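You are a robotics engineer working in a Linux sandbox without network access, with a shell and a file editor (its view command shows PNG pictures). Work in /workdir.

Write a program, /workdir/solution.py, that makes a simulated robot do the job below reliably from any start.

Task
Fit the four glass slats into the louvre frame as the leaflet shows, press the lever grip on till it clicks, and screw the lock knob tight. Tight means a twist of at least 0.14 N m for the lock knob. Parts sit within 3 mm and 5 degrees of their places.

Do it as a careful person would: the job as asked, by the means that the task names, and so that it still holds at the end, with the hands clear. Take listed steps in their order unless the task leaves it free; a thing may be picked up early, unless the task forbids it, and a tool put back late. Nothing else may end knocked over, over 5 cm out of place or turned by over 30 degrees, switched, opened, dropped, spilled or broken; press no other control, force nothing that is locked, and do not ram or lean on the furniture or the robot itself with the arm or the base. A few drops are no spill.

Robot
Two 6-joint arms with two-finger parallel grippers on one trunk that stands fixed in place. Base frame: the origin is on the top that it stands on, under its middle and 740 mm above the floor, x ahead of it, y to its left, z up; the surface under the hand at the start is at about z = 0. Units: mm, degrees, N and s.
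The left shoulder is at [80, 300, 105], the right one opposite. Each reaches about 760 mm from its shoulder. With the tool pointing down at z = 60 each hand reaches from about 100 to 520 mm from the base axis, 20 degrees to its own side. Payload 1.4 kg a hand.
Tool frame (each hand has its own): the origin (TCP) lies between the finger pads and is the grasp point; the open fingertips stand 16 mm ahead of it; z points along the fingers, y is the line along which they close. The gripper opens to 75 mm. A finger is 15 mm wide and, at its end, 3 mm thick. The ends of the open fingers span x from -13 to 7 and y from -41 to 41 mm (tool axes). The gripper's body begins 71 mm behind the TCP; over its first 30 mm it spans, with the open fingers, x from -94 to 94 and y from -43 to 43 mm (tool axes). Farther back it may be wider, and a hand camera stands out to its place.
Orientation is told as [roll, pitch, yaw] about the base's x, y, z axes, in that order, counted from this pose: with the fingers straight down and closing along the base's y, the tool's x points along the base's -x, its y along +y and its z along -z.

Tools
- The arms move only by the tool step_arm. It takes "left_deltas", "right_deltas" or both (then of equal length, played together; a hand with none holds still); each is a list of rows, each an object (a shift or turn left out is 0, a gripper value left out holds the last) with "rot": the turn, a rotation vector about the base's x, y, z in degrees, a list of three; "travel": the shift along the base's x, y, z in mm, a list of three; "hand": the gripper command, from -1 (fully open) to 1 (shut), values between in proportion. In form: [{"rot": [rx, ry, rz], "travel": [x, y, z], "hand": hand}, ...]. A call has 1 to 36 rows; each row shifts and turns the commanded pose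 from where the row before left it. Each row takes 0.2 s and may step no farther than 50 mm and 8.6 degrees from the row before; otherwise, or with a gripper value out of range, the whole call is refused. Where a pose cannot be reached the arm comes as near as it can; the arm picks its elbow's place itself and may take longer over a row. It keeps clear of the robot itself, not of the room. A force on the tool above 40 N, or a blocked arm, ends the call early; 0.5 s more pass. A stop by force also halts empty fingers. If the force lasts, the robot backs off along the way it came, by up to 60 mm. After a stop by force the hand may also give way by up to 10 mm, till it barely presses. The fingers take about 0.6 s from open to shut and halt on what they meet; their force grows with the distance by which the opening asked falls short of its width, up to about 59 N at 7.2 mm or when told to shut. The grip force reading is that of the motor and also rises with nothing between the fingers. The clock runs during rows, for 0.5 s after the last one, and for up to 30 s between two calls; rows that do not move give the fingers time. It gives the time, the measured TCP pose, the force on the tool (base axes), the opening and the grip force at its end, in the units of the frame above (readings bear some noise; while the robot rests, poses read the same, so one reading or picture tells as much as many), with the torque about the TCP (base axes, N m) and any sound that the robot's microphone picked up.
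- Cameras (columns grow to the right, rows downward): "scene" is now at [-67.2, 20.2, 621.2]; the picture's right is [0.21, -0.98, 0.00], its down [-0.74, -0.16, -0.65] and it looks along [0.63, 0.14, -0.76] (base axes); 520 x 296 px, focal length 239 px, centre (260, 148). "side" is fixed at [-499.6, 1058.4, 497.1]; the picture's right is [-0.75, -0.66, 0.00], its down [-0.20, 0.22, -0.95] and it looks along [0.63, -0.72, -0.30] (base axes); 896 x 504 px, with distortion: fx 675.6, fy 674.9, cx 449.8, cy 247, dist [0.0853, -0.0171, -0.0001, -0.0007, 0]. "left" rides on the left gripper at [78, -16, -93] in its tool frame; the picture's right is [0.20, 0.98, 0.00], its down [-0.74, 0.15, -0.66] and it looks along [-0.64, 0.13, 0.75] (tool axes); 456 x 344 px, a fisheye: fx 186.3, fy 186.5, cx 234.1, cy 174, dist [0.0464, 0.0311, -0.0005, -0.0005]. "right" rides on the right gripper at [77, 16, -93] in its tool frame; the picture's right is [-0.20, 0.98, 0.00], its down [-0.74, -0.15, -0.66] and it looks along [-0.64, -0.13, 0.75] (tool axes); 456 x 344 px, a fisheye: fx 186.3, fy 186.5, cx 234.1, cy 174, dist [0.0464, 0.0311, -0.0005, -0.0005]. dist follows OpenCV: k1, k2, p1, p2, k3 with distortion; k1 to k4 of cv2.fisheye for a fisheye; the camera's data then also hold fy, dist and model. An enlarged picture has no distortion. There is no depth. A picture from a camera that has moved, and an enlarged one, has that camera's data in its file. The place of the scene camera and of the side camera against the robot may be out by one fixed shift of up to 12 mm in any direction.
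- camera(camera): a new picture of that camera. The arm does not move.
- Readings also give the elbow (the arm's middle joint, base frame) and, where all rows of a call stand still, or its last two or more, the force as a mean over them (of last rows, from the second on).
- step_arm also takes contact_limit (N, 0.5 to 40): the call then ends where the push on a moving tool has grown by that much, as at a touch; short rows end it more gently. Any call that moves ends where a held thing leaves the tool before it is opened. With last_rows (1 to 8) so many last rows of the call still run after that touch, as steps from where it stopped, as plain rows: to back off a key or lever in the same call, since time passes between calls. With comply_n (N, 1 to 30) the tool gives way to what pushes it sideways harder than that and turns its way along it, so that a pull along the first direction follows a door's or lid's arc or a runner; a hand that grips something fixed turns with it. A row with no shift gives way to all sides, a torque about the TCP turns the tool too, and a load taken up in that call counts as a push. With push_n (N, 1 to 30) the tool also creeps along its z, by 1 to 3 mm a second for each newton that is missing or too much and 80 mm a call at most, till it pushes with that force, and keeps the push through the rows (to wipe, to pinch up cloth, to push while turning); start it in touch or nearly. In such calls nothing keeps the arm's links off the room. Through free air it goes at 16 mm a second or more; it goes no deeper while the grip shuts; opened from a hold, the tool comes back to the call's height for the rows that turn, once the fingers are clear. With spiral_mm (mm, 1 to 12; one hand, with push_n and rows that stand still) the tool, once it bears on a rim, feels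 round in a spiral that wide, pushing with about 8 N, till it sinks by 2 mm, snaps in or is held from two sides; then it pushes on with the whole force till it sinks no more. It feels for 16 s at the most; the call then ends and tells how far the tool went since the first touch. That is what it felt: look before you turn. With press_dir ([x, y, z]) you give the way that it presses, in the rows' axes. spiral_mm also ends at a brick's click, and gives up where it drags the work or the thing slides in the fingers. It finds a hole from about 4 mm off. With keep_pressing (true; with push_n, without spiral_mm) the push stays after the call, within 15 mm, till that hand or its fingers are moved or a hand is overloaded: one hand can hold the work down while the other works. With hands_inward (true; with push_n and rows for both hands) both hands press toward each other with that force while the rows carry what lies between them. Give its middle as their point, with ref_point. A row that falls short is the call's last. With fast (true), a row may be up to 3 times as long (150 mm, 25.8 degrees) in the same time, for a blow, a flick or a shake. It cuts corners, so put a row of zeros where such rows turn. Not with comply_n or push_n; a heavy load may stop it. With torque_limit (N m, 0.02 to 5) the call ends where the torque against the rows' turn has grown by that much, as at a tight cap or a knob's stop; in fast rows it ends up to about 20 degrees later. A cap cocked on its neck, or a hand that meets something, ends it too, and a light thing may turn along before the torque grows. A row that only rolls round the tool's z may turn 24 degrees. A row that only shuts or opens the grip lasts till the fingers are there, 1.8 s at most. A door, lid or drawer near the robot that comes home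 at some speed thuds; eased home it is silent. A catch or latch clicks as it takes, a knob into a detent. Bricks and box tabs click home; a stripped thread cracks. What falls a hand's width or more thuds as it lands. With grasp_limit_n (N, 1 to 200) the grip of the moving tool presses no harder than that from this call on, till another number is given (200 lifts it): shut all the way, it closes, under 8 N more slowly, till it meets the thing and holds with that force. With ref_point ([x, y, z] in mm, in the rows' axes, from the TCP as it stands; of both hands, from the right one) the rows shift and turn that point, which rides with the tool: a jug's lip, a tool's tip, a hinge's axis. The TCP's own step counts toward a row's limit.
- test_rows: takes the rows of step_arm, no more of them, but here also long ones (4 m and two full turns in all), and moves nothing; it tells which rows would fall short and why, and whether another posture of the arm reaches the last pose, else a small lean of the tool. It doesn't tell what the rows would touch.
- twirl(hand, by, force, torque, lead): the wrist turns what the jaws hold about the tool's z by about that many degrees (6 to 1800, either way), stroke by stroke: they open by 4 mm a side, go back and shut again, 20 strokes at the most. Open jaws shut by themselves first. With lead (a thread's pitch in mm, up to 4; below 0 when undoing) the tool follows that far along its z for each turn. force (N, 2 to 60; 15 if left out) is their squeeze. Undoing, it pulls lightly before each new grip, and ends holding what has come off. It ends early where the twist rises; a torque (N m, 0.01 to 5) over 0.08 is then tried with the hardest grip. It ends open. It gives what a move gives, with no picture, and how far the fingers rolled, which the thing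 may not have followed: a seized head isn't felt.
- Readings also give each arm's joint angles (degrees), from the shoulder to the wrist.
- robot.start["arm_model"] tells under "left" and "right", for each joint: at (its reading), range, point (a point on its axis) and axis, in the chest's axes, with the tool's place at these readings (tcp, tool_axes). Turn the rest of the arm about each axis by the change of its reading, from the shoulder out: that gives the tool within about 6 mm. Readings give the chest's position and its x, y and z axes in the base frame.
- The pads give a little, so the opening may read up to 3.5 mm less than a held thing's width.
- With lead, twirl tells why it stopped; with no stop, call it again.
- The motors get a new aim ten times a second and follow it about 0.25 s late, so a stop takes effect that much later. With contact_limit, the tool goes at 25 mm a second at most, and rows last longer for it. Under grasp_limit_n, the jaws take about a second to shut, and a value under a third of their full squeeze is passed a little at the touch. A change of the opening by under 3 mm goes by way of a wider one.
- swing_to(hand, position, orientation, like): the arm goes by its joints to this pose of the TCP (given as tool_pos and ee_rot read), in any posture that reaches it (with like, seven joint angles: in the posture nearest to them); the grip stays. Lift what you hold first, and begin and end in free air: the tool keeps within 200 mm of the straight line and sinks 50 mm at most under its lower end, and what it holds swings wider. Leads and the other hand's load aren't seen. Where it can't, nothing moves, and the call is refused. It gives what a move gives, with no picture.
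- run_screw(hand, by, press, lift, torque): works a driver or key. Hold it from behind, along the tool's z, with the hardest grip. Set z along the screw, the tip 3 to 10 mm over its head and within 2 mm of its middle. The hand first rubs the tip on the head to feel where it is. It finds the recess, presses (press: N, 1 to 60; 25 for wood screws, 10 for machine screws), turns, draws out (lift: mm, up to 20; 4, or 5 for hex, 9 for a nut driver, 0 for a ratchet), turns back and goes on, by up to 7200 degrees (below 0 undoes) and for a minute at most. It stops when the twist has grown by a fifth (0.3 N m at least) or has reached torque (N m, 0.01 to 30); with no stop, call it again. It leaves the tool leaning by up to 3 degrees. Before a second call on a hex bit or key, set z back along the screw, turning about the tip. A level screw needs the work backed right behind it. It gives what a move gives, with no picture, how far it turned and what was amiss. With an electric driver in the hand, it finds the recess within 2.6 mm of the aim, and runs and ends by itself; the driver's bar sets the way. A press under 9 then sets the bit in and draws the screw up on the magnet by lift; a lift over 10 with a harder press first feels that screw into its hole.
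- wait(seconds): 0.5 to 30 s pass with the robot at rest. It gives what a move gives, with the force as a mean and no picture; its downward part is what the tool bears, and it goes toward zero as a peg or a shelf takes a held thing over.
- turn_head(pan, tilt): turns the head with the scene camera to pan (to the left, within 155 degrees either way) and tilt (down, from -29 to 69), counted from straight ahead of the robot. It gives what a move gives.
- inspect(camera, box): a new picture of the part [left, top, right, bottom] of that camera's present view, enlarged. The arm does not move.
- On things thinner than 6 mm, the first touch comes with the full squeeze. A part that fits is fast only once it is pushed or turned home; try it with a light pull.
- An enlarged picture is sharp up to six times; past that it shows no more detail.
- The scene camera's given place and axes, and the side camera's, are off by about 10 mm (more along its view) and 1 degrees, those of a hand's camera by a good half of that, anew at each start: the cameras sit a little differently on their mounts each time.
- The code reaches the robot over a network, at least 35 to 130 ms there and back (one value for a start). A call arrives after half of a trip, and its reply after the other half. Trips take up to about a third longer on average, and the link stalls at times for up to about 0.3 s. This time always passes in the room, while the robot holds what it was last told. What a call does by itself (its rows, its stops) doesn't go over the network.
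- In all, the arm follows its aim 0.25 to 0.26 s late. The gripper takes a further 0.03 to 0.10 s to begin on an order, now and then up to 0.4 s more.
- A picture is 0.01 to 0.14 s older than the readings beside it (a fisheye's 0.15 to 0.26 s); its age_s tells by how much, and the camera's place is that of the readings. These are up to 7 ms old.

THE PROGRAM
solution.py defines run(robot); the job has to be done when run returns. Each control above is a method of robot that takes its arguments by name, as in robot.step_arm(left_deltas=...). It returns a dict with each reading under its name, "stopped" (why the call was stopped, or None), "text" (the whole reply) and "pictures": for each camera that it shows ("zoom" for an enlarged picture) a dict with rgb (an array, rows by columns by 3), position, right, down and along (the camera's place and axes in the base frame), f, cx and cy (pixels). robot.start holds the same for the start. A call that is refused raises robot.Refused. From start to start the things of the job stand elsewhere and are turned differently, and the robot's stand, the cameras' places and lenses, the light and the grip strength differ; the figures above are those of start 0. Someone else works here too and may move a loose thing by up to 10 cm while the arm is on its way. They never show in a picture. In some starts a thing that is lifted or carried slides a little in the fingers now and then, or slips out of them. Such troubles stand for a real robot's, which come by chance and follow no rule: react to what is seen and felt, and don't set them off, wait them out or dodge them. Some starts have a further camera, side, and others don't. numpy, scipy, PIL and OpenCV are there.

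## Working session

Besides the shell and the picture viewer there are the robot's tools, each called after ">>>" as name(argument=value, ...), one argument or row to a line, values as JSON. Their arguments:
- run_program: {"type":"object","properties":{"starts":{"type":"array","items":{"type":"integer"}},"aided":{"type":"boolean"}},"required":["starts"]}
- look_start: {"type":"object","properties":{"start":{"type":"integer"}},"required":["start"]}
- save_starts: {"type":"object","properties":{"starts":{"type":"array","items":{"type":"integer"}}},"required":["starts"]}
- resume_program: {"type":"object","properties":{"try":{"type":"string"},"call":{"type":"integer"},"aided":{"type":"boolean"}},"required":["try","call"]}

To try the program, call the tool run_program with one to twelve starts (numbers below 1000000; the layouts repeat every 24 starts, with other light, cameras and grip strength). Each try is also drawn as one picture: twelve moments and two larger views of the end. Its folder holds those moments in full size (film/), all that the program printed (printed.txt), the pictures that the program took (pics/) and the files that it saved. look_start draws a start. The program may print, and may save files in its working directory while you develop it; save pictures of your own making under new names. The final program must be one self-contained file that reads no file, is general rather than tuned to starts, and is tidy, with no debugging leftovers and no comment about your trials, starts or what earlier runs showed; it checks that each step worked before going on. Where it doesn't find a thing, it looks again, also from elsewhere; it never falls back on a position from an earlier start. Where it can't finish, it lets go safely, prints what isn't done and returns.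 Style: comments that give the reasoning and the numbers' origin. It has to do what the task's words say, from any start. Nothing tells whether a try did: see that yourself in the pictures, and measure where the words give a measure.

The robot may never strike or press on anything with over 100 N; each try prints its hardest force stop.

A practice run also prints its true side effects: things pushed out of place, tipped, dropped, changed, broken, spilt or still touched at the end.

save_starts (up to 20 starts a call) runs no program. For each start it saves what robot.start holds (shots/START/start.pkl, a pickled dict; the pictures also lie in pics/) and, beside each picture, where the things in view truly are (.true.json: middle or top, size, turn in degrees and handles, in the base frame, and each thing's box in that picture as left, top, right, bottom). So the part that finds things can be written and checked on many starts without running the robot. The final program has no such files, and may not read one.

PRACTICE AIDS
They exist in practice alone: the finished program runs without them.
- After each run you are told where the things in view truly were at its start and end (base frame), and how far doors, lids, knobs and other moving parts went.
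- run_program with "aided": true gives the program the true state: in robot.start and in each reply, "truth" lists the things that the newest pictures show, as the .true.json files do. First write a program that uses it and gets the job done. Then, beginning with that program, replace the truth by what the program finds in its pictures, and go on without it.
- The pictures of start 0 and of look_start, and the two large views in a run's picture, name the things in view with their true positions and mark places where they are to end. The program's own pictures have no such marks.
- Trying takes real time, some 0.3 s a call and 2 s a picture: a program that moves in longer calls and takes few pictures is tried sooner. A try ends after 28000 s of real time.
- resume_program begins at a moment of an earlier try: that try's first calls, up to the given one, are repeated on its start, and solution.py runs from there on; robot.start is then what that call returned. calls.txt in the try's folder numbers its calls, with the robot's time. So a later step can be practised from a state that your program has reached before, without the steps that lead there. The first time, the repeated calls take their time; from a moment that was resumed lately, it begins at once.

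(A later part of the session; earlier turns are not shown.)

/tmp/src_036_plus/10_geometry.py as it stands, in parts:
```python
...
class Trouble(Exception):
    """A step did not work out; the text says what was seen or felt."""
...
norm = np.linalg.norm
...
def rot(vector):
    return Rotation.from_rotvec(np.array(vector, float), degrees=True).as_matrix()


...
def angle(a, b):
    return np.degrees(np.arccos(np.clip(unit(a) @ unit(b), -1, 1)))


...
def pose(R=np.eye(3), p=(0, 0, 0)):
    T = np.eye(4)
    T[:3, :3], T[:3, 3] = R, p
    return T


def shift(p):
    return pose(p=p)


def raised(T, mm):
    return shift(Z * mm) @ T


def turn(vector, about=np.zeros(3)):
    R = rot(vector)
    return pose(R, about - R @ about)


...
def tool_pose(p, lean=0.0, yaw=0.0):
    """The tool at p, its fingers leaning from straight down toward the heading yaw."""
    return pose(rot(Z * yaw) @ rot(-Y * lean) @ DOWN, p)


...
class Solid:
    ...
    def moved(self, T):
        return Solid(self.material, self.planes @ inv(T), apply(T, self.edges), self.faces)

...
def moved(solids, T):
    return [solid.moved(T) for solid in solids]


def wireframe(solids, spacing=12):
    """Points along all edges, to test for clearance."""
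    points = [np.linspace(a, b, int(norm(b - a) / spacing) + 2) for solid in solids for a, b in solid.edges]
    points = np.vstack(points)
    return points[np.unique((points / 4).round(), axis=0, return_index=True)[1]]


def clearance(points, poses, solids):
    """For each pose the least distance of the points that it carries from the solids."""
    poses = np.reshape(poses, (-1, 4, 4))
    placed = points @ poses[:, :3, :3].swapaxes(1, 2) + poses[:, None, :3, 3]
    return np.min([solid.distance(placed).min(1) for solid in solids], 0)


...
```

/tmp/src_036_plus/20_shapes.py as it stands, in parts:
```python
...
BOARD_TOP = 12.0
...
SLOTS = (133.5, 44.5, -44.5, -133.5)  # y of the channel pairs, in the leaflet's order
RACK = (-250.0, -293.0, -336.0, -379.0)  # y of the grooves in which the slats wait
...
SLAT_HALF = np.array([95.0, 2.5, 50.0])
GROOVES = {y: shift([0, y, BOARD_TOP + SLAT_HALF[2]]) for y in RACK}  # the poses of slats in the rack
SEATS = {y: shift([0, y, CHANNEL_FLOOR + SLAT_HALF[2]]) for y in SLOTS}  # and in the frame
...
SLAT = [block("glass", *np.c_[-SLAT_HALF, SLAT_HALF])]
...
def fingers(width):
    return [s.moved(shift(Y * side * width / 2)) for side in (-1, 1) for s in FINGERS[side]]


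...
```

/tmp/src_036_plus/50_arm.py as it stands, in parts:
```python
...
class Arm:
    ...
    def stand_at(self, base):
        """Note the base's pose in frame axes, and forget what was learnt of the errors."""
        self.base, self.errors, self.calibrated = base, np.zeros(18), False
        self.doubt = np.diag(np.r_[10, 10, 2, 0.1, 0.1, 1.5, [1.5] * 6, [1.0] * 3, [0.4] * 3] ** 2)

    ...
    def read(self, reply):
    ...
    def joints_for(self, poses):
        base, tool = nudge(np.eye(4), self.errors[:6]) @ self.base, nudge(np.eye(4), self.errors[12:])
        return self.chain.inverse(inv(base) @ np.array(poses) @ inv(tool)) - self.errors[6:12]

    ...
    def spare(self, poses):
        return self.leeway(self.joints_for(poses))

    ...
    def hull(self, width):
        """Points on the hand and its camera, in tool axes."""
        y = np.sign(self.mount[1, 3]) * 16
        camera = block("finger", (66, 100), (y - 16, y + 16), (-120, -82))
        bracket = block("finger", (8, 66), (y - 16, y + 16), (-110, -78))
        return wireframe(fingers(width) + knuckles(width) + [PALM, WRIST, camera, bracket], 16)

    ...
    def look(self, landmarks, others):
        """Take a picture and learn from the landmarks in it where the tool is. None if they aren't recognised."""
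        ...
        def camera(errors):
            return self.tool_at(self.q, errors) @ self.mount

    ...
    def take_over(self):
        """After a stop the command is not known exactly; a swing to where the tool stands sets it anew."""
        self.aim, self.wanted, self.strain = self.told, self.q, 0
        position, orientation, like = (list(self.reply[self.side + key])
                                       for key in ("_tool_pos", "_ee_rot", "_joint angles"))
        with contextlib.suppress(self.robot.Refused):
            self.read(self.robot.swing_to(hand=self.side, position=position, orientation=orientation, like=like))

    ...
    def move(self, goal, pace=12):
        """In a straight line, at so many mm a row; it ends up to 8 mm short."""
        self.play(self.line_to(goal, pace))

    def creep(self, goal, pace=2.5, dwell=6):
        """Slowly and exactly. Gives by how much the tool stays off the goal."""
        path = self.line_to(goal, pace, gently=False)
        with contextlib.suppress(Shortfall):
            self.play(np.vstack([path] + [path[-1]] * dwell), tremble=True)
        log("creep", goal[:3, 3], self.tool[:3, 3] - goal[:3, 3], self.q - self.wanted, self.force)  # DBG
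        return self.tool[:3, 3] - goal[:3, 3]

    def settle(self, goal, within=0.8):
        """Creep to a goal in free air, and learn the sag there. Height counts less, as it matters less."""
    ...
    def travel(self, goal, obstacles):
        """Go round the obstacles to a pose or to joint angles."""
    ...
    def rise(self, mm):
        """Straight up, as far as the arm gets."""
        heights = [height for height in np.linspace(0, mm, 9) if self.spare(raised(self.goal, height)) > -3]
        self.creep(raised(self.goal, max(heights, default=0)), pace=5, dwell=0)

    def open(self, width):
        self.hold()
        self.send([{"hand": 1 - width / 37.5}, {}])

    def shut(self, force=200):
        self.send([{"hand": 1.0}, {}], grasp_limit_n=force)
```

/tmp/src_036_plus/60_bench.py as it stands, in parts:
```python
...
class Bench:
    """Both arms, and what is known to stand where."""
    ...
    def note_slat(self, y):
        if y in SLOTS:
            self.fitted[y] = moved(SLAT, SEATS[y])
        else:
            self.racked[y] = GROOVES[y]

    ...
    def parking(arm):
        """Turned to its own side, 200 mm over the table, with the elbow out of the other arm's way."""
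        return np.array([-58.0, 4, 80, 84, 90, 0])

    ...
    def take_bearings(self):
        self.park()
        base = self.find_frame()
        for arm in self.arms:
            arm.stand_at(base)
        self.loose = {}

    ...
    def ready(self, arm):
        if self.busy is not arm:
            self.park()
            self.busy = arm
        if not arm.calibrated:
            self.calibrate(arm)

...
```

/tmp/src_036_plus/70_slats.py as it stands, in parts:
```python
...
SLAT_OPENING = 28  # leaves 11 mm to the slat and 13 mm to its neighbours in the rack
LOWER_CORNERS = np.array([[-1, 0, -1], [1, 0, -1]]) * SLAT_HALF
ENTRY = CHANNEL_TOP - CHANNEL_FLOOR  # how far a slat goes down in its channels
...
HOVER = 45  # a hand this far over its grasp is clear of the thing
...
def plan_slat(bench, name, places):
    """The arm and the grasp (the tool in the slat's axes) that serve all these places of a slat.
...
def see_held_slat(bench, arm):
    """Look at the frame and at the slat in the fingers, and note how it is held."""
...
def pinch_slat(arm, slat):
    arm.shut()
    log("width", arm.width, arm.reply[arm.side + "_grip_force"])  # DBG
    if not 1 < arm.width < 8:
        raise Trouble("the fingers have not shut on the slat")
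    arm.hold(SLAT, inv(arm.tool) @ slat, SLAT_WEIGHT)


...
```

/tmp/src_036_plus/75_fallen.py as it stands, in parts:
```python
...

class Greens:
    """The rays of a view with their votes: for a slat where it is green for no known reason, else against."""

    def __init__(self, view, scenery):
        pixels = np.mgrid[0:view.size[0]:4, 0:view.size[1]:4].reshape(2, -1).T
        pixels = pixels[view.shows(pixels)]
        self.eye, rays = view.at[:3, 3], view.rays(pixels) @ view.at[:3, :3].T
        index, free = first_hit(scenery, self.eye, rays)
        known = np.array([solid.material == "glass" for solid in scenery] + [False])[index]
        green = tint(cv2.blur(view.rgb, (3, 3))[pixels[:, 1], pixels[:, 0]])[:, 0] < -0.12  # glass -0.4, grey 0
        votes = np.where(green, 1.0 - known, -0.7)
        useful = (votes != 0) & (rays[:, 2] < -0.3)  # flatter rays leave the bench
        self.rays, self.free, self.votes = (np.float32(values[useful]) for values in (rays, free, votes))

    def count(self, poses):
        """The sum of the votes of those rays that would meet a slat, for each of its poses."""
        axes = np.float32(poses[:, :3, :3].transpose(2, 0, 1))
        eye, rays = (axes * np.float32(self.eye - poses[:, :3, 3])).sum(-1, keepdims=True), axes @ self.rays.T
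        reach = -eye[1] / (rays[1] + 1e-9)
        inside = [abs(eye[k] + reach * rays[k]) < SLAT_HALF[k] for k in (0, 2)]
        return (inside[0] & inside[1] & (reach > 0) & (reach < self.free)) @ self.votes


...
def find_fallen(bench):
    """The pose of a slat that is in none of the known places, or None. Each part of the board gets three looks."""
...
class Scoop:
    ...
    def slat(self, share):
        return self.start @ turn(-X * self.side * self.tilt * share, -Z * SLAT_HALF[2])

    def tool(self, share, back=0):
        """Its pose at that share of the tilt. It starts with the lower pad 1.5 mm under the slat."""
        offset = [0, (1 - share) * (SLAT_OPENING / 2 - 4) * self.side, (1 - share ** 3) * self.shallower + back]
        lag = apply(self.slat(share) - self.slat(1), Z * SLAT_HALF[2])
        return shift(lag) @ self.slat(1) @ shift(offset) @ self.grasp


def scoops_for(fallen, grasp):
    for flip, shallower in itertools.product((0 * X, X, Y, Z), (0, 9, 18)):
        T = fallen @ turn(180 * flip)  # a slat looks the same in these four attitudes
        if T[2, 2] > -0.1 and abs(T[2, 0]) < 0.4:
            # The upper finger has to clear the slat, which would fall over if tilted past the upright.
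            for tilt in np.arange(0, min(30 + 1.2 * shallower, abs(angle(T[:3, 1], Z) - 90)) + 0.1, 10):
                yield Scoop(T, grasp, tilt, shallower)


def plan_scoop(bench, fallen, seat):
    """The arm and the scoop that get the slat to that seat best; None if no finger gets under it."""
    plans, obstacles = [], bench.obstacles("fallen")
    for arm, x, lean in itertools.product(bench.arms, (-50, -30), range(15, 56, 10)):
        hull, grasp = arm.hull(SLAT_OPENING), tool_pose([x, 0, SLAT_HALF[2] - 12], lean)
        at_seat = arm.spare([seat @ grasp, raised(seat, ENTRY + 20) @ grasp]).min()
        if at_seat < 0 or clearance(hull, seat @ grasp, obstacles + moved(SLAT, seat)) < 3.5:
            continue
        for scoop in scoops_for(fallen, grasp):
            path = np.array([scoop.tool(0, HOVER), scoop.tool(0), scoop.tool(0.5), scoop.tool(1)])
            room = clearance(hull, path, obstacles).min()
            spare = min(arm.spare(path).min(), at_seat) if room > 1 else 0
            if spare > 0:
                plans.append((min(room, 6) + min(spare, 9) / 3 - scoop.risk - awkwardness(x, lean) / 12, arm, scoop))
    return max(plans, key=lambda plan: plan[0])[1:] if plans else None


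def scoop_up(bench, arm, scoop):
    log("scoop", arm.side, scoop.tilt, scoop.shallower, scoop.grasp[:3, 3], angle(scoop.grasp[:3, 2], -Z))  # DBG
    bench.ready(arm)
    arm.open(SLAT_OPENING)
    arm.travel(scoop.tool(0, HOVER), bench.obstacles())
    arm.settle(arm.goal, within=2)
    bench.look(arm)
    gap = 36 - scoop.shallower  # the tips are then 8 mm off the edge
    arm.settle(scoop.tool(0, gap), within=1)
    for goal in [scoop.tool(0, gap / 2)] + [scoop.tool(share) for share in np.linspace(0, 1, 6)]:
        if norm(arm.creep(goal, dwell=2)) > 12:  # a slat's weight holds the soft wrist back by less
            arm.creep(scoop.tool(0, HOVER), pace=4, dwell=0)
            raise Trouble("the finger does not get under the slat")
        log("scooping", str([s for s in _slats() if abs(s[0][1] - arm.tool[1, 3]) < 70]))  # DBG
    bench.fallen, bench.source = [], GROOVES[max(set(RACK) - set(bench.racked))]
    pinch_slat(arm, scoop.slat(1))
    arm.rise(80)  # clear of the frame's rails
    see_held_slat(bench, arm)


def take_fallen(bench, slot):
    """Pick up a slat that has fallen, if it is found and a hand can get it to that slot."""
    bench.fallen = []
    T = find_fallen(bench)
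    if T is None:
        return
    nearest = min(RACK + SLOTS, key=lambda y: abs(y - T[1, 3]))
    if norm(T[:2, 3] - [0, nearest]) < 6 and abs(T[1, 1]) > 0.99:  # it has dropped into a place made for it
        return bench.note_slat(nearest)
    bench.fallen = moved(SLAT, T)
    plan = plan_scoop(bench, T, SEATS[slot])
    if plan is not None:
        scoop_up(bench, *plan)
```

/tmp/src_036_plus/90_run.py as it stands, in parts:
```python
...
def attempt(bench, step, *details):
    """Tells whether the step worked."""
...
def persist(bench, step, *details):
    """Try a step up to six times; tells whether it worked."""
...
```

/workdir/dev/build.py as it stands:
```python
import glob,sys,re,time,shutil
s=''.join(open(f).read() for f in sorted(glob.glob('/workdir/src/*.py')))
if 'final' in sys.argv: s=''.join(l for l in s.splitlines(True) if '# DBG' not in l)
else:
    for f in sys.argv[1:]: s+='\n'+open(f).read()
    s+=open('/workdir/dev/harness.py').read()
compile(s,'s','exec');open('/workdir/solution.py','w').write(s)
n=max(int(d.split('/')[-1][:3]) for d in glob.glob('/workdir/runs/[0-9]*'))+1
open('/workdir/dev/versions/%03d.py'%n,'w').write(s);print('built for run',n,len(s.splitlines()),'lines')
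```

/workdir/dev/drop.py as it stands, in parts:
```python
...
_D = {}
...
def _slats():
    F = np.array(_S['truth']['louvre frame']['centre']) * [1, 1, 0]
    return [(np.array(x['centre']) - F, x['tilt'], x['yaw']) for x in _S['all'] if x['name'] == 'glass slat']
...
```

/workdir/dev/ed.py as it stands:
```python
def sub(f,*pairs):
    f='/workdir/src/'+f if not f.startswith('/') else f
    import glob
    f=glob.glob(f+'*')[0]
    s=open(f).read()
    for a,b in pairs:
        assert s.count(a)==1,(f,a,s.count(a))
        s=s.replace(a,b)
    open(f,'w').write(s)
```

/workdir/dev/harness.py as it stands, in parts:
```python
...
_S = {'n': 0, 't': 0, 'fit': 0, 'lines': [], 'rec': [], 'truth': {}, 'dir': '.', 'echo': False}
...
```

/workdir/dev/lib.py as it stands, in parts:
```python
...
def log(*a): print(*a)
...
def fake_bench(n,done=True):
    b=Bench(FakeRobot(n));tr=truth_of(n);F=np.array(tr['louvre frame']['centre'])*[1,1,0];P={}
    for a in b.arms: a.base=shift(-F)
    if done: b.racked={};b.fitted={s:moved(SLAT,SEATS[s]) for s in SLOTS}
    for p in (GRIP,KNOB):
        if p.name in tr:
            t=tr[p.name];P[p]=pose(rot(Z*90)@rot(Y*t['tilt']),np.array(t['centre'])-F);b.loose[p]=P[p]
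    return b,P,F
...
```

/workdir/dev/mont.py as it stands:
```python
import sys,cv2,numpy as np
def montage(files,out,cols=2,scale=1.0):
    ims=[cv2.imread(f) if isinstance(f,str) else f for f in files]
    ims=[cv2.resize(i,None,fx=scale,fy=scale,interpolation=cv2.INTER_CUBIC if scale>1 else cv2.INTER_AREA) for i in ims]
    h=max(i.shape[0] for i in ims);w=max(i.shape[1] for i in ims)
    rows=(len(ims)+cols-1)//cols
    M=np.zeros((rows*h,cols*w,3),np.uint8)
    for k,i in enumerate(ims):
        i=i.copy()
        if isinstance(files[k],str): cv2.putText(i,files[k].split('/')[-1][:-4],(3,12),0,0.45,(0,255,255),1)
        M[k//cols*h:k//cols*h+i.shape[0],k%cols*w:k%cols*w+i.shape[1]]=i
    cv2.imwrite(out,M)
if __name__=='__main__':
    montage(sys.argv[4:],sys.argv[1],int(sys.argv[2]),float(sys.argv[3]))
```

```bash
cd /workdir && python3 - <<'EOF'
import sys; sys.path.insert(0,'dev')
from ed import sub
s=open('src/75_fallen.py').read()
a=s.index('def scoop_up('); b=s.index('def take_fallen(')
s=s[:a]+'''def reach_under(bench, arm, path):
    """Slide the open fingers to the first of these poses, along their length, and go on through the others."""
    bench.ready(arm)
    arm.open(SLAT_OPENING)
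    far, near = (path[0] @ shift(-Z * back) for back in (HOVER, 34))  # near: the tips are still off the edge
    arm.travel(far, bench.obstacles())
    arm.settle(far, within=2)
    bench.look(arm)
    arm.settle(near, within=1)
    for goal in path:
        if norm(arm.creep(goal, dwell=2)) > 12:  # a slat's weight holds the soft wrist back by less
            arm.creep(far, pace=4, dwell=0)
            raise Trouble("the finger does not get under the slat")
        log("scooping", str([s for s in _slats() if abs(s[0][1] - arm.tool[1, 3]) < 70]))  # DBG


def scoop_up(bench, arm, scoop):
    log("scoop", arm.side, scoop.tilt, scoop.shallower, scoop.grasp[:3, 3], angle(scoop.grasp[:3, 2], -Z))  # DBG
    reach_under(bench, arm, [scoop.tool(share) for share in np.linspace(0, 1, 6)])
    bench.fallen, bench.source = [], GROOVES[max(set(RACK) - set(bench.racked))]
    pinch_slat(arm, scoop.slat(1))
    arm.rise(80)  # clear of the frame's rails
    see_held_slat(bench, arm)


def plan_prop(bench, fallen):
    """For a slat that lies flat on the rack's bars: an arm and its poses to stand it in a gap between them.

    Only its short ends are free. The hand pinches the near one from 25 degrees above, as flat as the wrist gets.
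    """
    plans, obstacles, tips = [], bench.obstacles("fallen"), wireframe(fingers(SLAT_OPENING), 4)
    for T, z, lean in itertools.product(attitudes(fallen), range(-30, 36, 2), range(60, 121, 10)):
        end, side = [-SLAT_HALF[0], 0, z], np.sign(T[2, 1])
        pinch = T @ tool_pose(end, lean) @ turn(X * side * 25) @ shift([0, side * UNDER, -6])
        room = clearance(tips, pinch, obstacles)[0] if T[0, 0] > 0.5 else -np.inf
        if room > -1.5:  # the finger may rub along the bars
            rest = shift([0, GAPS[abs(GAPS - T[1, 3]).argmin()], BOARD_TOP + SLAT_HALF[2]])
            # The slat lands on its far corner, and turns level between the pads as the hand goes on down.
            landing = rest @ turn(Y * (lean - 55), LOWER_CORNERS[1]) @ tool_pose(end, lean) @ shift(-Z * 6)
            path = [pinch, raised(pinch, 110), raised(landing, 40), landing, rest @ tool_pose(end, 55) @ shift(-Z * 6)]
            plans.append((min(room, 3) - abs(z) / 20 - abs(lean - 80) / 20, path, (z, lean, room)))
    for (_, path, info), arm in itertools.product(sorted(plans, key=lambda plan: -plan[0]), bench.arms):
        if arm.spare(path).min() > 0 and clearance(arm.hull(SLAT_OPENING), path, obstacles).min() > -1.5:
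            log("prop", arm.side, info, arm.spare(path), clearance(arm.hull(SLAT_OPENING), path, obstacles))  # DBG
            return arm, path


def prop_up(bench, arm, path):
    reach_under(bench, arm, path[:1])
    arm.shut()
    for goal in path[1:]:
        log("width", arm.width, str([s for s in _slats() if abs(s[0][1] - arm.tool[1, 3]) < 70]))  # DBG
        arm.creep(goal, pace=6, dwell=2)
    log("width", arm.width, str([s for s in _slats() if abs(s[0][1] - arm.tool[1, 3]) < 70]))  # DBG
    arm.open(75)  # the slat leans over with one of the fingers
    arm.move(path[-1] @ shift(-Z * HOVER))


'''+s[b:]
open('src/75_fallen.py','w').write(s)
sub('75',('''
class Greens:''','''
GAPS = np.add(RACK[1:], RACK[:-1]) / 2  # y of the gaps between the rack's bars
UNDER = SLAT_OPENING / 2 - 4  # with the tool this far over a slat's middle plane, a pad is 1.5 mm under it


class Greens:'''),
('''    def tool(self, share, back=0):
        """Its pose at that share of the tilt. It starts with the lower pad 1.5 mm under the slat."""
        offset = [0, (1 - share) * (SLAT_OPENING / 2 - 4) * self.side, (1 - share ** 3) * self.shallower + back]
''','''    def tool(self, share):
        """Its pose at that share of the tilt."""
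        offset = [0, (1 - share) * UNDER * self.side, (1 - share ** 3) * self.shallower]
'''),
('scoop.tool(0, HOVER), scoop','scoop.tool(0) @ shift(-Z * HOVER), scoop'),
('''def scoops_for(fallen, grasp):
    for flip, shallower in itertools.product((0 * X, X, Y, Z), (0, 9, 18)):
        T = fallen @ turn(180 * flip)  # a slat looks the same in these four attitudes
''','''def attitudes(slat):
    """A slat looks the same in these four poses."""
    return [slat @ turn(180 * axis) for axis in (0 * X, X, Y, Z)]


def scoops_for(fallen, grasp):
    for T, shallower in itertools.product(attitudes(fallen), (0, 9, 18)):
'''),
('''    plan = plan_scoop(bench, T, SEATS[slot])
    if plan is not None:
        scoop_up(bench, *plan)
''','''    plan = plan_prop(bench, T) if abs(T[2, 1]) > 0.99 and not bench.racked else None
    if plan is not None:
        prop_up(bench, *plan)
        raise Trouble("propped")
    plan = plan_scoop(bench, T, SEATS[slot])
    if plan is not None:
        scoop_up(bench, *plan)
'''))
EOF
cat > /tmp/flat.py <<'EOF'
exec(open('/workdir/dev/lib.py').read())
cases={183:((17,-256),13,3),178:((3,-248),7,3),181:((16,-284),33,3),174:((9,-258),13,3),179:((9,-251),0,3),182:((17,-387),0,3),172:((10,-300),-15,3)}
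for n,((x,y),yaw,k) in cases.items():
    b,P,F=fake_bench(n%24,False); b.racked={}; b.loose={}
    for s in SLOTS[:k]: b.note_slat(s)
    T=pose(rot(Z*yaw)@rot(X*90),[x,y,36.5])
    t=time.time(); p=plan_prop(b,T)
    print(n,F,time.time()-t, None if p is None else np.array(p[1])[:,:3,3].round().tolist())
    if p: print(p[0].joints_for(p[1]).round())
EOF
python3 /tmp/flat.py
```

```text
prop right (2, 80, np.float64(0.724825253665415)) [13.52 17.4  31.68 31.68 20.83] [ 1.55 52.82 66.98 49.86 19.76]
183 [365. 190.   0.] 0.3947021961212158 [[-77.0, -275.0, 48.0], [-77.0, -275.0, 158.0], [-60.0, -272.0, 183.0], [-60.0, -272.0, 143.0], [-100.0, -272.0, 67.0]]
[[ 73.   7. 145.  -8. 149. -40.]
 [ 73.  -9. 131.  23. 149. -40.]
 [ 59. -13. 114.  42. 134.  43.]
 [ 59. -13. 123.  33. 134.  43.]
 [ 67. -11. 138.  23. 139.  53.]]
prop left (8, 80, np.float64(0.4266557970697704)) [11.34  7.03 28.51 28.51 25.03] [ 1.43 64.73 75.8  58.2  25.76]
178 [365. 290.   0.] 0.3834857940673828 [[-91.0, -268.0, 48.0], [-91.0, -268.0, 158.0], [-58.0, -272.0, 188.0], [-58.0, -272.0, 148.0], [-100.0, -272.0, 73.0]]
[[ 77.  34. 101.  54. 155.  10.]
 [ 77.  26.  87.  76. 155.  10.]
 [ 64.   0. 100.  47. 137.  50.]
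 [ 64.   1. 109.  38. 137.  50.]
 [ 72.   3. 123.  29. 141.  60.]]
prop right (22, 70, np.float64(-0.22117014123459455)) [ 1.54 17.32 34.03 25.25 15.13] [ 0.24 70.51 71.03 54.94 35.45]
181 [365. 140.   0.] 0.7053627967834473 [[-52.0, -355.0, 48.0], [-52.0, -355.0, 158.0], [-75.0, -272.0, 174.0], [-75.0, -272.0, 134.0], [-100.0, -272.0, 87.0]]
[[-17.  -5. 157.  -8.  31.  40.]
 [-17. -23. 140.  27.  31.  40.]
 [ 55. -25. 125.  41. 132.  39.]
 [ 55. -25. 134.  32. 132.  39.]
 [ 61. -25. 144.  27. 136.  46.]]
prop right (4, 80, np.float64(0.7760851240949478)) [ 3.4  12.1  28.99 27.35 13.13] [ 1.89 22.93 68.8  49.02 21.76]
174 [315. 140.   0.] 0.381378173828125 [[-86.0, -276.0, 48.0], [-86.0, -276.0, 158.0], [-59.0, -272.0, 185.0], [-59.0, -272.0, 145.0], [-100.0, -272.0, 69.0]]
[[ 85.  -4. 153.  15. 154. -18.]
 [ 85. -19. 135.  48. 154. -18.]
 [ 63. -27. 122.  52. 137.  49.]
 [ 63. -28. 132.  44. 137.  49.]
 [ 75. -25. 146.  39. 142.  65.]]
179 [315.  90.   0.] 1.638828992843628 None
182 [365.  90.   0.] 3.123711109161377 None
prop left (-8, 80, np.float64(0.7611783941317753)) [12.38 12.38 23.28 23.28 21.73] [ 0.95 59.19 97.4  79.39  9.76]
172 [315. 290.   0.] 0.37043023109436035 [[-81.0, -268.0, 48.0], [-81.0, -268.0, 158.0], [-64.0, -314.0, 174.0], [-64.0, -314.0, 134.0], [-100.0, -314.0, 57.0]]
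[[ 86.  17. 128.  16. 154. -20.]
 [ 86.   5. 115.  42. 154. -20.]
 [ 76.   8.  93.  60. 143.  67.]
 [ 76.   9. 102.  51. 143.  67.]
 [ 82.  14. 113.  42. 144.  77.]]
```

```bash
cd /workdir && cat > dev/exp14.py <<'EOF'
def run(robot):
    _D.update(k=9, dropped=True)
    robot.start = dict(robot.start, pictures={c: robot.camera(camera=c)['pictures'][c] for c in ('left', 'right', 'scene')})
    bench = Bench(robot)
    F = np.array(_S['truth']['louvre frame']['centre']) * [1, 1, 0]; bench.racked = {}
    for y in SLOTS[:3]: bench.note_slat(y)
    for a in bench.arms: a.stand_at(shift(-F)); a.take_over()
    for a in bench.arms: a.travel(bench.parking(a), bench.obstacles())
    bench.take_bearings()
    for _ in range(3):
        if attempt(bench, fit_slat, SLOTS[3]): print('recovered'); break
        attempt(bench, recover)
    persist(bench, stand_back)
EOF
python3 dev/build.py dev/drop.py dev/exp14.py
```

```text
built for run 37 2090 lines
```

>>> resume_program(
  try="036_start183",
  call=148,
  aided=true,
)

```text
start 183: the program ran to its end; ended at 763 s after 142 calls; force stops 0; side effects: none; picture: runs/037_start183/film.png
truly, at the start (base frame, mm): glass slat middle [365.0, -60.0, 62.0], turned -90.0 degrees; glass slat middle [365.0, -103.0, 62.0], turned -90.0 degrees; glass slat middle [365.0, -146.0, 62.0], turned -90.0 degrees; glass slat middle [365.0, -189.0, 62.0], turned -90.0 degrees; lever grip middle [333.0, 445.0, 32.0], turned -125.0 degrees; lock knob middle [399.0, 548.0, 9.0], turned 23.0 degrees; louvre frame middle [365.0, 190.0, 68.0], turned -90.0 degrees; tambi press work board middle [425.0, 520.0, -235.0], turned 0.0 degrees; louvre work board middle [385.0, 140.0, 17.0], turned -90.0 degrees
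truly, at the end (base frame, mm): glass slat middle [366.0, 324.0, 72.0], turned -90.0 degrees; glass slat middle [364.0, 236.0, 72.0], turned -90.0 degrees; glass slat middle [364.0, 146.0, 72.0], turned -90.0 degrees; glass slat middle [365.0, 57.0, 72.0], turned 90.0 degrees; lever grip middle [333.0, 445.0, 32.0], turned -125.0 degrees; lock knob middle [399.0, 548.0, 9.0], turned 23.0 degrees; louvre frame middle [365.0, 191.0, 68.0], turned -90.0 degrees
Trouble: the left arm stopped in row 24 (left hand): the held thing left the tool; the commanded pose is now the measured one
Trouble: propped
recovered
```

```bash
cd /workdir && d=$(ls -d runs/* | tail -1); dev/g ${d#runs/} 'fallen\|prop\|scoop\|TROUBLE\|width\|creep\|TEXT' 50 170
```

```text
30 fallen -250 1873.3 [15.6 -256.0 38.7] [16.1 -256.0 35.9 ] [-0.0 0. 1. ] 1.0 306 ERR [-0.9 -0.1 -1.1]
30 prop left (12, 80, np.float64(-0.12570614082193288)) [10.7 10.7 22.9 26.1 23.7] [-0.0 63.2 76.0 59.1 29.7]
46 creep [-120.9 -271.3 65.3] [-1.0 0.7 -1.9] [0.0 -0.0 0.2 0.0 -0.4 0.5] [1. -1.6 0.4]
48 creep [-111.0 -269.8 60.7] [-1.2 0.8 -2.6] [0.0 -0.2 0.7 -0.6 -0.5 -0.1] [0.3 -0.9 -0.3]
49 creep [-111.0 -269.8 60.7] [1.1 -1.8 0.3] [-0.1 -0.0 -0.2 -0.5 -0.2 -0.4] [-0.4 -2.4 0. ]
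50 creep [-111.0 -269.8 60.7] [1.0 0.3 -1.0] [-0.1 -0.1 0.5 -0.8 -0.0 -0.5] [0.1 -0.8 -0.9]
51 creep [-111.0 -269.8 60.7] [-0.7 1.4 0.5] [0.0 -0.1 0.2 0.4 0.0 0.3] [0.1 0.2 -0.8]
52 creep [-80.4 -265.4 46.6] [-4.5 -1.3 4.7] [0.7 -0.1 -0.4 1.2 0.6 0.4 ] [-3.8 -3.2 1.9]
52 scooping [(array([17., -256., 37.]), 90, -90.0)]
53 width 5.1 [(array([22., -256., 40.]), 88, -147.0)]
54 creep [-80.4 -265.4 156.6] [-0.8 -0.4 -12.0] [-0.0 0.5 1.1 -1.0 -1.0 0.3] [0.5 0.1 -3.2]
54 width 4.1 [(array([12., -255., 87.]), 87, -174.0)]
55 TEXT step_arm stopped in row 24 (left hand): the held thing left the tool; the commanded pose is now the measured one
56 TROUBLE fit_slat Trouble('the left arm stopped in row 24 (left hand): the held thing left the tool; the commanded pose is now the measured one')
59 creep [-74.7 -270.8 197.8] [-1.0 -0.7 2.2] [0.1 0.2 -1.0 0.7 0.2 0.9] [0.5 -0.2 0.2]
71 fallen -250 1847.3 [0.1 -253.7 39.3] [0.7 -253.8 36.3] [0. 0. -1.] 1.0 297 ERR [-0.3 -0.9 -0.7]
71 prop right (32, 120, np.float64(4.086791849040303)) [3.4 18.6 39.1 43.8 25.2] [4.7 54.7 121.9 99.9 41.1]
75 creep [-131.0 -247.0 66.3] [0.1 -3.4 -3.3] [0.1 0.4 1.5 -2.4 0.4 -0.7] [0.8 -0.6 -1.3]
76 creep [-131.0 -247.0 66.3] [-0.3 -0.7 0.2 ] [0.1 -0.1 0.5 -1.0 0.1 -0.4] [-1.1 -0.8 -0.3]
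78 creep [-122.5 -241.7 61.7] [1. -0.6 -0.8] [-0.1 0.4 0.3 -1.1 0.1 -0.5] [0.2 0.5 -1.7]
79 creep [-122.5 -241.7 61.7] [1.4 -0.2 -0.5] [-0.3 0.3 0.2 -0.8 -0.0 -0.5] [-0.4 0.1 0.1]
80 creep [-122.5 -241.7 61.7] [0.0 1.2 0.0] [-0.0 0.2 0.1 -0.9 -0.1 -0.0] [0.3 -0.7 0. ]
81 creep [-122.5 -241.7 61.7] [0.0 1.4 1.7] [0.0 -0.1 -0.0 -0.4 0.0 -0.0] [-0.2 -0.1 -0.6]
82 creep [-96.3 -225.5 47.5] [-1.3 -3.5 -0.1] [0.5 -0.2 0.1 0.8 1.2 0.5] [-1.5 -1.5 -0.8]
82 scooping [(array([1., -253., 37.]), 90, -83.0)]
83 width 7.1 [(array([5., -249., 46.]), 75, -107.0)]
84 creep [-96.3 -225.5 157.5] [-5.1 -3.8 -12.5] [0.2 -0.5 1.2 1.6 -1.6 1.4] [0. -0.3 -3.1]
84 width 4.4 [(array([-7., -258., 112.]), 75, -145.0)]
87 creep [84.1 -271.5 262.2] [-9.3 -5.2 -7.9] [-0.0 -0.1 0.0 3.4 -0.7 0.5] [-0.2 0.1 -3.7]
87 width 4.4 [(array([81., -280., 149.]), 109, 91.0)]
88 creep [84.1 -271.5 222.2] [-6.0 -7.6 20.1] [-0.1 -1.7 -2.2 3.2 0.3 -0.5] [-1.5 -0.6 4.5]
88 width 4.4 [(array([82., -282., 140.]), 108, 91.0)]
90 creep [-99.9 -271.5 97.4] [12.3 6.5 22.5] [-0.2 -0.8 -1.9 -1.4 3.6 0.7] [0.7 0.6 1.4]
90 width 4.8 [(array([14., -267., 71.]), 173, 89.0)]
92 TROUBLE fit_slat Trouble('propped')
95 creep [-138.9 -279. 167.9] [-1.6 -4.1 3.8] [-0.0 -0.8 -0.4 1.5 -0.4 0.7] [0.9 -0.1 -0.7]
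104 fallen -250 1548.4 [12.3 -299.8 47.4] [9.5 -299.6 48.9] [0.0 0.6 0.7] 0.9 171 ERR [-0.5 0.3 1. ]
104 scoop right 20.0 0 [-30. 0. 38.] 45.00
108 creep [-51.5 -340.8 102.8] [1.4 -4.2 -1.8] [-1.0 0.2 -0.0 0.2 -0.5 -0.9] [0.8 0.2 -0.4]
109 creep [-51.5 -340.8 102.8] [0.3 -1.3 -0.5] [-0.4 0.0 -0.0 0.1 -0.3 -0.4] [1.3 0.1 1.2]
111 creep [-43.8 -336.7 96.1] [0.2 -1.9 -0.9] [-0.4 0.2 -0.2 0.5 -0.1 -0.3] [-0.1 0.6 -1.1]
112 creep [-43.8 -336.7 96.1] [0.6 0.7 0.6] [0.2 0.1 -0.1 -0.0 0.2 -0.0] [0.3 0.3 0.5]
113 creep [-20.1 -324.1 75.3] [-1.6 -0.0 -1.3] [0.3 0. -0.0 0.6 0.4 -0.0] [0.1 0.1 -0.2]
113 scooping [(array([10., -300., 48.]), 128, 90.0)]
114 creep [-20.0 -321.2 79.6] [-0.0 -0.5 -2.2] [-0.0 0.2 0.2 -0.3 0.0 -0.1] [-0.6 -0.1 -2. ]
114 scooping [(array([10., -300., 48.]), 129, 90.0)]
115 creep [-19.9 -318.1 83.6] [-0.1 0.7 -2.3] [0.4 0.4 0.0 -0.2 0.6 0.0] [0. -0.6 -0.4]
115 scooping [(array([10., -297., 48.]), 133, 90.0)]
116 creep [-19.9 -314.6 87.2] [0.3 -1.5 -3.8] [0.2 0.4 0.2 -0.1 0.9 -0.1] [0.2 -0.2 -1.6]
116 scooping [(array([10., -296., 49.]), 135, 90.0)]
```

```bash
cd /workdir && for d in runs/036_*; do echo "${d##*_} $(grep -h -B1 ' scoop ' $d/log.txt | sed 's/  */ /g' | cut -d' ' -f4- | sed 's/fallen[^]]*] //; s/ERR.*//' | tr '\n' ' ' | cut -c1-200)"; done; dev/g 037_start183 'TROUBLE\|width\|off' 30 | tail -8
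```

```text
start168 [ 19.9 -206.85 59.16] [ 0. 0.94 -0.34] 0.90 295  scoop left 10.00 9 [-50. 0. 38.] 55.00 
start169 
start172 [ 28.69 -205.78 62.42] [ 0. 0.96 -0.29] 0.91 269  scoop left 10.00 9 [-50. 0. 38.] 55.00 
start173 [ 23.41 -310.85 58.91] [-0.03 1. 0. ] 0.89 118  scoop right 0.00 0 [-30. 0. 38.] 35.00 
start174 [ 24.9 -204.11 58.62] [ 0. 0.96 -0.28] 0.98 248  scoop left 10.00 9 [-50. 0. 38.] 55.00 
start175 
start177 [ 34.38 -243.28 50.01] [-0. -0.64 0.77] 0.94 274  scoop left 40.00 18 [-30. 0. 38.] 25.00 
start178 
start179 
start181 
start182 [ 15.43 -345.34 63.2 ] [-0. 1. -0.08] 0.93 145  scoop right 0.00 0 [-30. 0. 38.] 35.00 
start183 [ 16.66 -256.55 36.54] [-0. 0. 1.] 1.00 265  scoop right 50.00 18 [-30. 0. 38.] 45.00 
84 width 4.4 [(array([-7., -258., 112.]), 75, -145.0)]
87 width 4.4 [(array([81., -280., 149.]), 109, 91.0)]
88 width 4.4 [(array([82., -282., 140.]), 108, 91.0)]
90 width 4.8 [(array([14., -267., 71.]), 173, 89.0)]
92 TROUBLE fit_slat Trouble('propped')
119 width 4.8 57.60
124 off [0.6 2.8 -4.4] [0.6 1.6 -4.0]
129 off [-1.1 -0.2 0.6] [-1.1 -0.2 0.8]
```

```bash
cd /workdir && cat > /tmp/skip.py <<'EOF'
exec(open('/workdir/dev/lib.py').read())
def log(*a): pass
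seen=set()
for n in range(24):
    try: b,P,F=fake_bench(n,False)
    except Exception: continue
    if tuple(F) in seen: continue
    seen.add(tuple(F)); b.loose={}; out=[]
    for k in range(3):
        b.racked={y:GROOVES[y] for y in RACK[k+1:]}; b.fitted={}
        for s in SLOTS[:k]: b.note_slat(s)
        g,seat=GROOVES[RACK[k+1]],SEATS[SLOTS[k]]
        try: out.append(plan_slat(b,RACK[k+1],[g,raised(g,46),raised(seat,ENTRY+20),seat])[0].side)
        except Trouble: out.append('-')
    print(n,F,out)
EOF
python3 /tmp/skip.py
```

```text
0 [365. 190.   0.] ['left', 'left', 'right']
4 [315. 290.   0.] ['left', 'left', 'left']
5 [365.  90.   0.] ['left', 'right', 'right']
6 [315. 140.   0.] ['left', 'left', 'right']
7 [315. 190.   0.] ['left', 'left', 'right']
8 [315. 240.   0.] ['left', 'left', 'left']
10 [365. 290.   0.] ['left', 'left', 'left']
11 [315.  90.   0.] ['-', 'right', 'right']
13 [365. 140.   0.] ['left', 'left', 'right']
22 [365. 240.   0.] ['left', 'left', 'left']
```

```bash
cd /workdir && python3 - <<'EOF'
s=open('src/75_fallen.py').read()
a=s.index('def plan_prop(')
s=s[:a]+'''class Prop:
    """A way to stand a slat that lies flat on the rack's bars in a gap between them, where it can be scooped up.

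    Only its short ends are free. The hand pinches one from slantwise above, lifts it and rolls it upright.
    The slat lands on its far corner, and turns level between the pads as the hand goes on down.
    """

    def __init__(self, fallen, z, lean, bite, slant):
        self.fallen, self.end, self.lean, self.back = fallen, [-SLAT_HALF[0], 0, z], lean, shift(Z * (bite - 16))
        side = np.sign(fallen[2, 1])
        self.pinch = fallen @ tool_pose(self.end, lean) @ turn(X * side * slant) @ shift(Y * side * UNDER) @ self.back
        self.lift = 20 + 2 * SLAT_HALF[0] * np.sin(np.radians(slant))
        self.merit = bite / 2 + z / 20 - abs(lean - 80) / 20 - slant / 5  # held near its top, it pulls round least

    def path(self):
        rest = shift([0, GAPS[abs(GAPS - self.fallen[1, 3]).argmin()], BOARD_TOP + SLAT_HALF[2]])
        down = [rest @ turn(Y * pitch, LOWER_CORNERS[1]) @ tool_pose(self.end, lean) @ self.back
                for pitch, lean in np.linspace((self.lean - 40, self.lean), (0, 55), 4)]
        return [self.pinch, raised(self.pinch, self.lift), raised(down[0], 40), *down]


def plan_prop(bench, fallen):
    """The arm and the tool's path for the best way to stand the slat up, or None."""
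    obstacles = bench.obstacles("fallen")
    props = [Prop(*choice) for choice in itertools.product(
        [T for T in attitudes(fallen) if T[0, 0] > 0], range(-20, 33, 2), range(60, 121, 10), (11, 18), (25, 35))]
    room = clearance(wireframe(fingers(SLAT_OPENING), 4), [prop.pinch for prop in props], obstacles)
    merits = np.minimum(room, 3) + [prop.merit for prop in props]
    for index in sorted(np.flatnonzero(room > -1), key=lambda index: -merits[index]):  # a finger may rub along the bars
        path = props[index].path()
        for arm in bench.arms:
            if arm.spare(path).min() > 0 and clearance(arm.hull(SLAT_OPENING), path, obstacles).min() > -1:
                log("prop", arm.side, props[index].end[2], props[index].lean, props[index].back[2, 3] + 16, props[index].lift, room[index], arm.spare(path), clearance(arm.hull(SLAT_OPENING), path, obstacles))  # DBG
                return arm, path


def prop_up(bench, arm, path):
    reach_under(bench, arm, path[:1])
    arm.shut()
    for goal in path[1:]:
        log("width", arm.width, str([s for s in _slats() if abs(s[0][1] - arm.tool[1, 3]) < 70]))  # DBG
        if arm.width < 1:
            raise Trouble("the fingers do not hold the slat's end")
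        arm.creep(goal, pace=6, dwell=2)
    log("width", arm.width, str([s for s in _slats() if abs(s[0][1] - arm.tool[1, 3]) < 70]))  # DBG
    arm.open(75)  # the slat leans over with one of the fingers
    arm.move(path[-1] @ shift(-Z * HOVER))


def take_fallen(bench, slot, may_prop=True):
    """Pick up a slat that has fallen, if it is found and a hand can get it to that slot."""
    bench.fallen = []
    T = find_fallen(bench)
    if T is None:
        return
    nearest = min(RACK + SLOTS, key=lambda y: abs(y - T[1, 3]))
    if norm(T[:2, 3] - [0, nearest]) < 6 and abs(T[1, 1]) > 0.99:  # it has dropped into a place made for it
        return bench.note_slat(nearest)
    bench.fallen = moved(SLAT, T)
    if may_prop and abs(T[2, 1]) > 0.99 and (plan := plan_prop(bench, T)):
        prop_up(bench, *plan)
        take_fallen(bench, slot, may_prop=False)
    elif plan := plan_scoop(bench, T, SEATS[slot]):
        scoop_up(bench, *plan)


'''
open('src/75_fallen.py','w').write(s)
EOF
sed -i 's/    if p: print(p\[0\].joints.*//' /tmp/flat.py; python3 /tmp/flat.py; python3 --version
```

```text
prop right 0 80 18.0 128.97952290669875 -0.28624001720083925 [18.66 27.8  23.11 32.34 41.29 31.2  19.82] [ -0.83  64.79 103.94  74.11  54.83  43.3   13.17]
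183 [365. 190.   0.] 1.0938563346862793 [[-68.0, -277.0, 44.0], [-68.0, -277.0, 173.0], [-17.0, -272.0, 211.0], [-17.0, -272.0, 171.0], [-51.0, -272.0, 141.0], [-77.0, -272.0, 103.0], [-93.0, -272.0, 61.0]]
prop left 8 80 18.0 128.97952290669875 -0.7951705450328745 [21.01  7.32 16.32 26.16 35.6  32.01 25.53] [ -0.83  68.71 112.15  80.24  57.7   48.85  21.17]
178 [365. 290.   0.] 1.0903210639953613 [[-83.0, -265.0, 44.0], [-83.0, -265.0, 173.0], [-12.0, -272.0, 217.0], [-12.0, -272.0, 177.0], [-47.0, -272.0, 148.0], [-75.0, -272.0, 111.0], [-93.0, -272.0, 69.0]]
prop right 26 70 18.0 128.97952290669875 0.005948823080899501 [ 7.81 27.84 24.99 33.95 37.49 25.81 15.09] [ -0.83  87.64 104.32  74.49  57.7   48.44  34.86]
181 [365. 140.   0.] 0.8374638557434082 [[-45.0, -352.0, 44.0], [-45.0, -352.0, 173.0], [-30.0, -272.0, 211.0], [-30.0, -272.0, 171.0], [-56.0, -272.0, 147.0], [-77.0, -272.0, 119.0], [-93.0, -272.0, 87.0]]
prop right 2 80 18.0 128.97952290669875 -0.3374998876303721 [ 5.48 23.48 21.01 29.81 33.89 22.02 11.48] [ -0.83  47.87 105.47  75.64  56.61  44.15  15.17]
174 [315. 140.   0.] 0.8389544486999512 [[-77.0, -277.0, 44.0], [-77.0, -277.0, 173.0], [-16.0, -272.0, 212.0], [-16.0, -272.0, 172.0], [-50.0, -272.0, 142.0], [-76.0, -272.0, 105.0], [-93.0, -272.0, 63.0]]
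179 [315.  90.   0.] 1.8434908390045166 None
prop right 24 60 18.0 128.97952290669875 8.72826305115938 [ 3.35 24.83 26.01 17.35  8.06  1.47  0.01] [ 8.73 68.17 52.64 48.68 33.64 21.79 13.27]
182 [365.  90.   0.] 2.5658395290374756 [[-72.0, -407.0, 44.0], [-72.0, -407.0, 173.0], [-57.0, -358.0, 185.0], [-57.0, -358.0, 145.0], [-71.0, -358.0, 126.0], [-84.0, -358.0, 106.0], [-93.0, -358.0, 85.0]]
prop left -10 70 18.0 128.97952290669875 0.1543414705070063 [21.17 16.98 14.33 23.67 30.35 27.59 21.95] [-0.83 68.71 99.05 86.3  63.95 34.6   3.17]
172 [315. 290.   0.] 0.8587555885314941 [[-72.0, -265.0, 44.0], [-72.0, -265.0, 173.0], [-48.0, -314.0, 180.0], [-48.0, -314.0, 140.0], [-68.0, -314.0, 113.0], [-84.0, -314.0, 83.0], [-93.0, -314.0, 51.0]]
Python 3.13.15
```

```bash
cd /workdir && python3 dev/build.py dev/drop.py dev/exp14.py
```

```text
built for run 38 2104 lines
```

>>> resume_program(
  try="036_start183",
  call=148,
  aided=true,
)

```text
start 183: the program ran to its end; ended at 801 s after 154 calls; force stops 0; side effects: none; picture: runs/038_start183/film.png
truly, at the start (base frame, mm): glass slat middle [365.0, -60.0, 62.0], turned -90.0 degrees; glass slat middle [365.0, -103.0, 62.0], turned -90.0 degrees; glass slat middle [365.0, -146.0, 62.0], turned -90.0 degrees; glass slat middle [365.0, -189.0, 62.0], turned -90.0 degrees; lever grip middle [333.0, 445.0, 32.0], turned -125.0 degrees; lock knob middle [399.0, 548.0, 9.0], turned 23.0 degrees; louvre frame middle [365.0, 190.0, 68.0], turned -90.0 degrees; tambi press work board middle [425.0, 520.0, -235.0], turned 0.0 degrees; louvre work board middle [385.0, 140.0, 17.0], turned -90.0 degrees
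truly, at the end (base frame, mm): glass slat middle [365.0, 323.0, 72.0], turned -90.0 degrees; glass slat middle [364.0, 235.0, 72.0], turned -90.0 degrees; glass slat middle [364.0, 145.0, 72.0], turned -90.0 degrees; glass slat middle [385.0, -56.0, 48.0], turned 90.0 degrees; lever grip middle [333.0, 445.0, 32.0], turned -125.0 degrees; lock knob middle [399.0, 548.0, 9.0], turned 23.0 degrees; louvre frame middle [365.0, 190.0, 68.0], turned -90.0 degrees
Trouble: the fingers have not shut on the slat
Trouble: the fingers have not shut on the slat
Trouble: the fingers have not shut on the slat
```

>>> resume_program(
  try="036_start178",
  call=171,
  aided=true,
)

```text
start 178: the program ran to its end; ended at 664 s after 90 calls; force stops 0; side effects: none; picture: runs/039_start178/film.png
truly, at the start (base frame, mm): glass slat middle [365.0, 40.0, 62.0], turned -90.0 degrees; glass slat middle [365.0, -3.0, 62.0], turned -90.0 degrees; glass slat middle [365.0, -46.0, 62.0], turned -90.0 degrees; glass slat middle [365.0, -89.0, 62.0], turned -90.0 degrees; lever grip middle [276.0, 622.0, 20.0], turned -42.0 degrees; lock knob middle [363.0, 635.0, 9.0], turned 121.0 degrees; louvre frame middle [365.0, 290.0, 68.0], turned -90.0 degrees; louvre work board middle [385.0, 240.0, 17.0], turned -90.0 degrees; louvre leaflet middle [677.0, 210.0, 133.0], turned -92.0 degrees
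truly, at the end (base frame, mm): glass slat middle [366.0, 423.0, 72.0], turned -90.0 degrees; glass slat middle [368.0, 42.0, 37.0], turned 97.0 degrees; glass slat middle [365.0, 335.0, 72.0], turned -90.0 degrees; glass slat middle [365.0, 245.0, 72.0], turned -90.0 degrees; lever grip middle [276.0, 622.0, 20.0], turned -42.0 degrees; lock knob middle [363.0, 635.0, 9.0], turned 121.0 degrees; louvre frame middle [365.0, 290.0, 68.0], turned -90.0 degrees; louvre work board middle [385.0, 240.0, 17.0], turned -90.0 degrees
Trouble: the finger does not get under the slat
Trouble: the finger does not get under the slat
Trouble: the finger does not get under the slat
```

>>> resume_program(
  try="036_start181",
  call=146,
  aided=true,
)

```text
start 181: the program ran to its end; ended at 530 s after 85 calls; force stops 0; side effects: none; picture: runs/040_start181/film.png
truly, at the start (base frame, mm): glass slat middle [365.0, -110.0, 62.0], turned -90.0 degrees; glass slat middle [365.0, -153.0, 62.0], turned -90.0 degrees; glass slat middle [365.0, -196.0, 62.0], turned -90.0 degrees; glass slat middle [365.0, -239.0, 62.0], turned -90.0 degrees; lever grip middle [375.0, 431.0, 32.0], turned 16.0 degrees; lock knob middle [427.0, 468.0, 9.0], turned 74.0 degrees; stove work board middle [425.0, -290.0, -239.0], turned 0.0 degrees; louvre frame middle [365.0, 140.0, 68.0], turned -90.0 degrees; louvre work board middle [385.0, 90.0, 17.0], turned -90.0 degrees
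truly, at the end (base frame, mm): glass slat middle [365.0, 274.0, 72.0], turned -90.0 degrees; glass slat middle [367.0, 185.0, 72.0], turned -90.0 degrees; glass slat middle [367.0, 96.0, 72.0], turned -90.0 degrees; glass slat middle [432.0, -108.0, 84.0], turned -90.0 degrees; lever grip middle [375.0, 431.0, 32.0], turned 16.0 degrees; lock knob middle [427.0, 468.0, 9.0], turned 74.0 degrees
Trouble: the right arm stopped in row 13 (right hand): the held thing left the tool; the commanded pose is now the measured one
Trouble: no slat is in the rack, or lies where it can be picked up
Trouble: no slat is in the rack, or lies where it can be picked up
```

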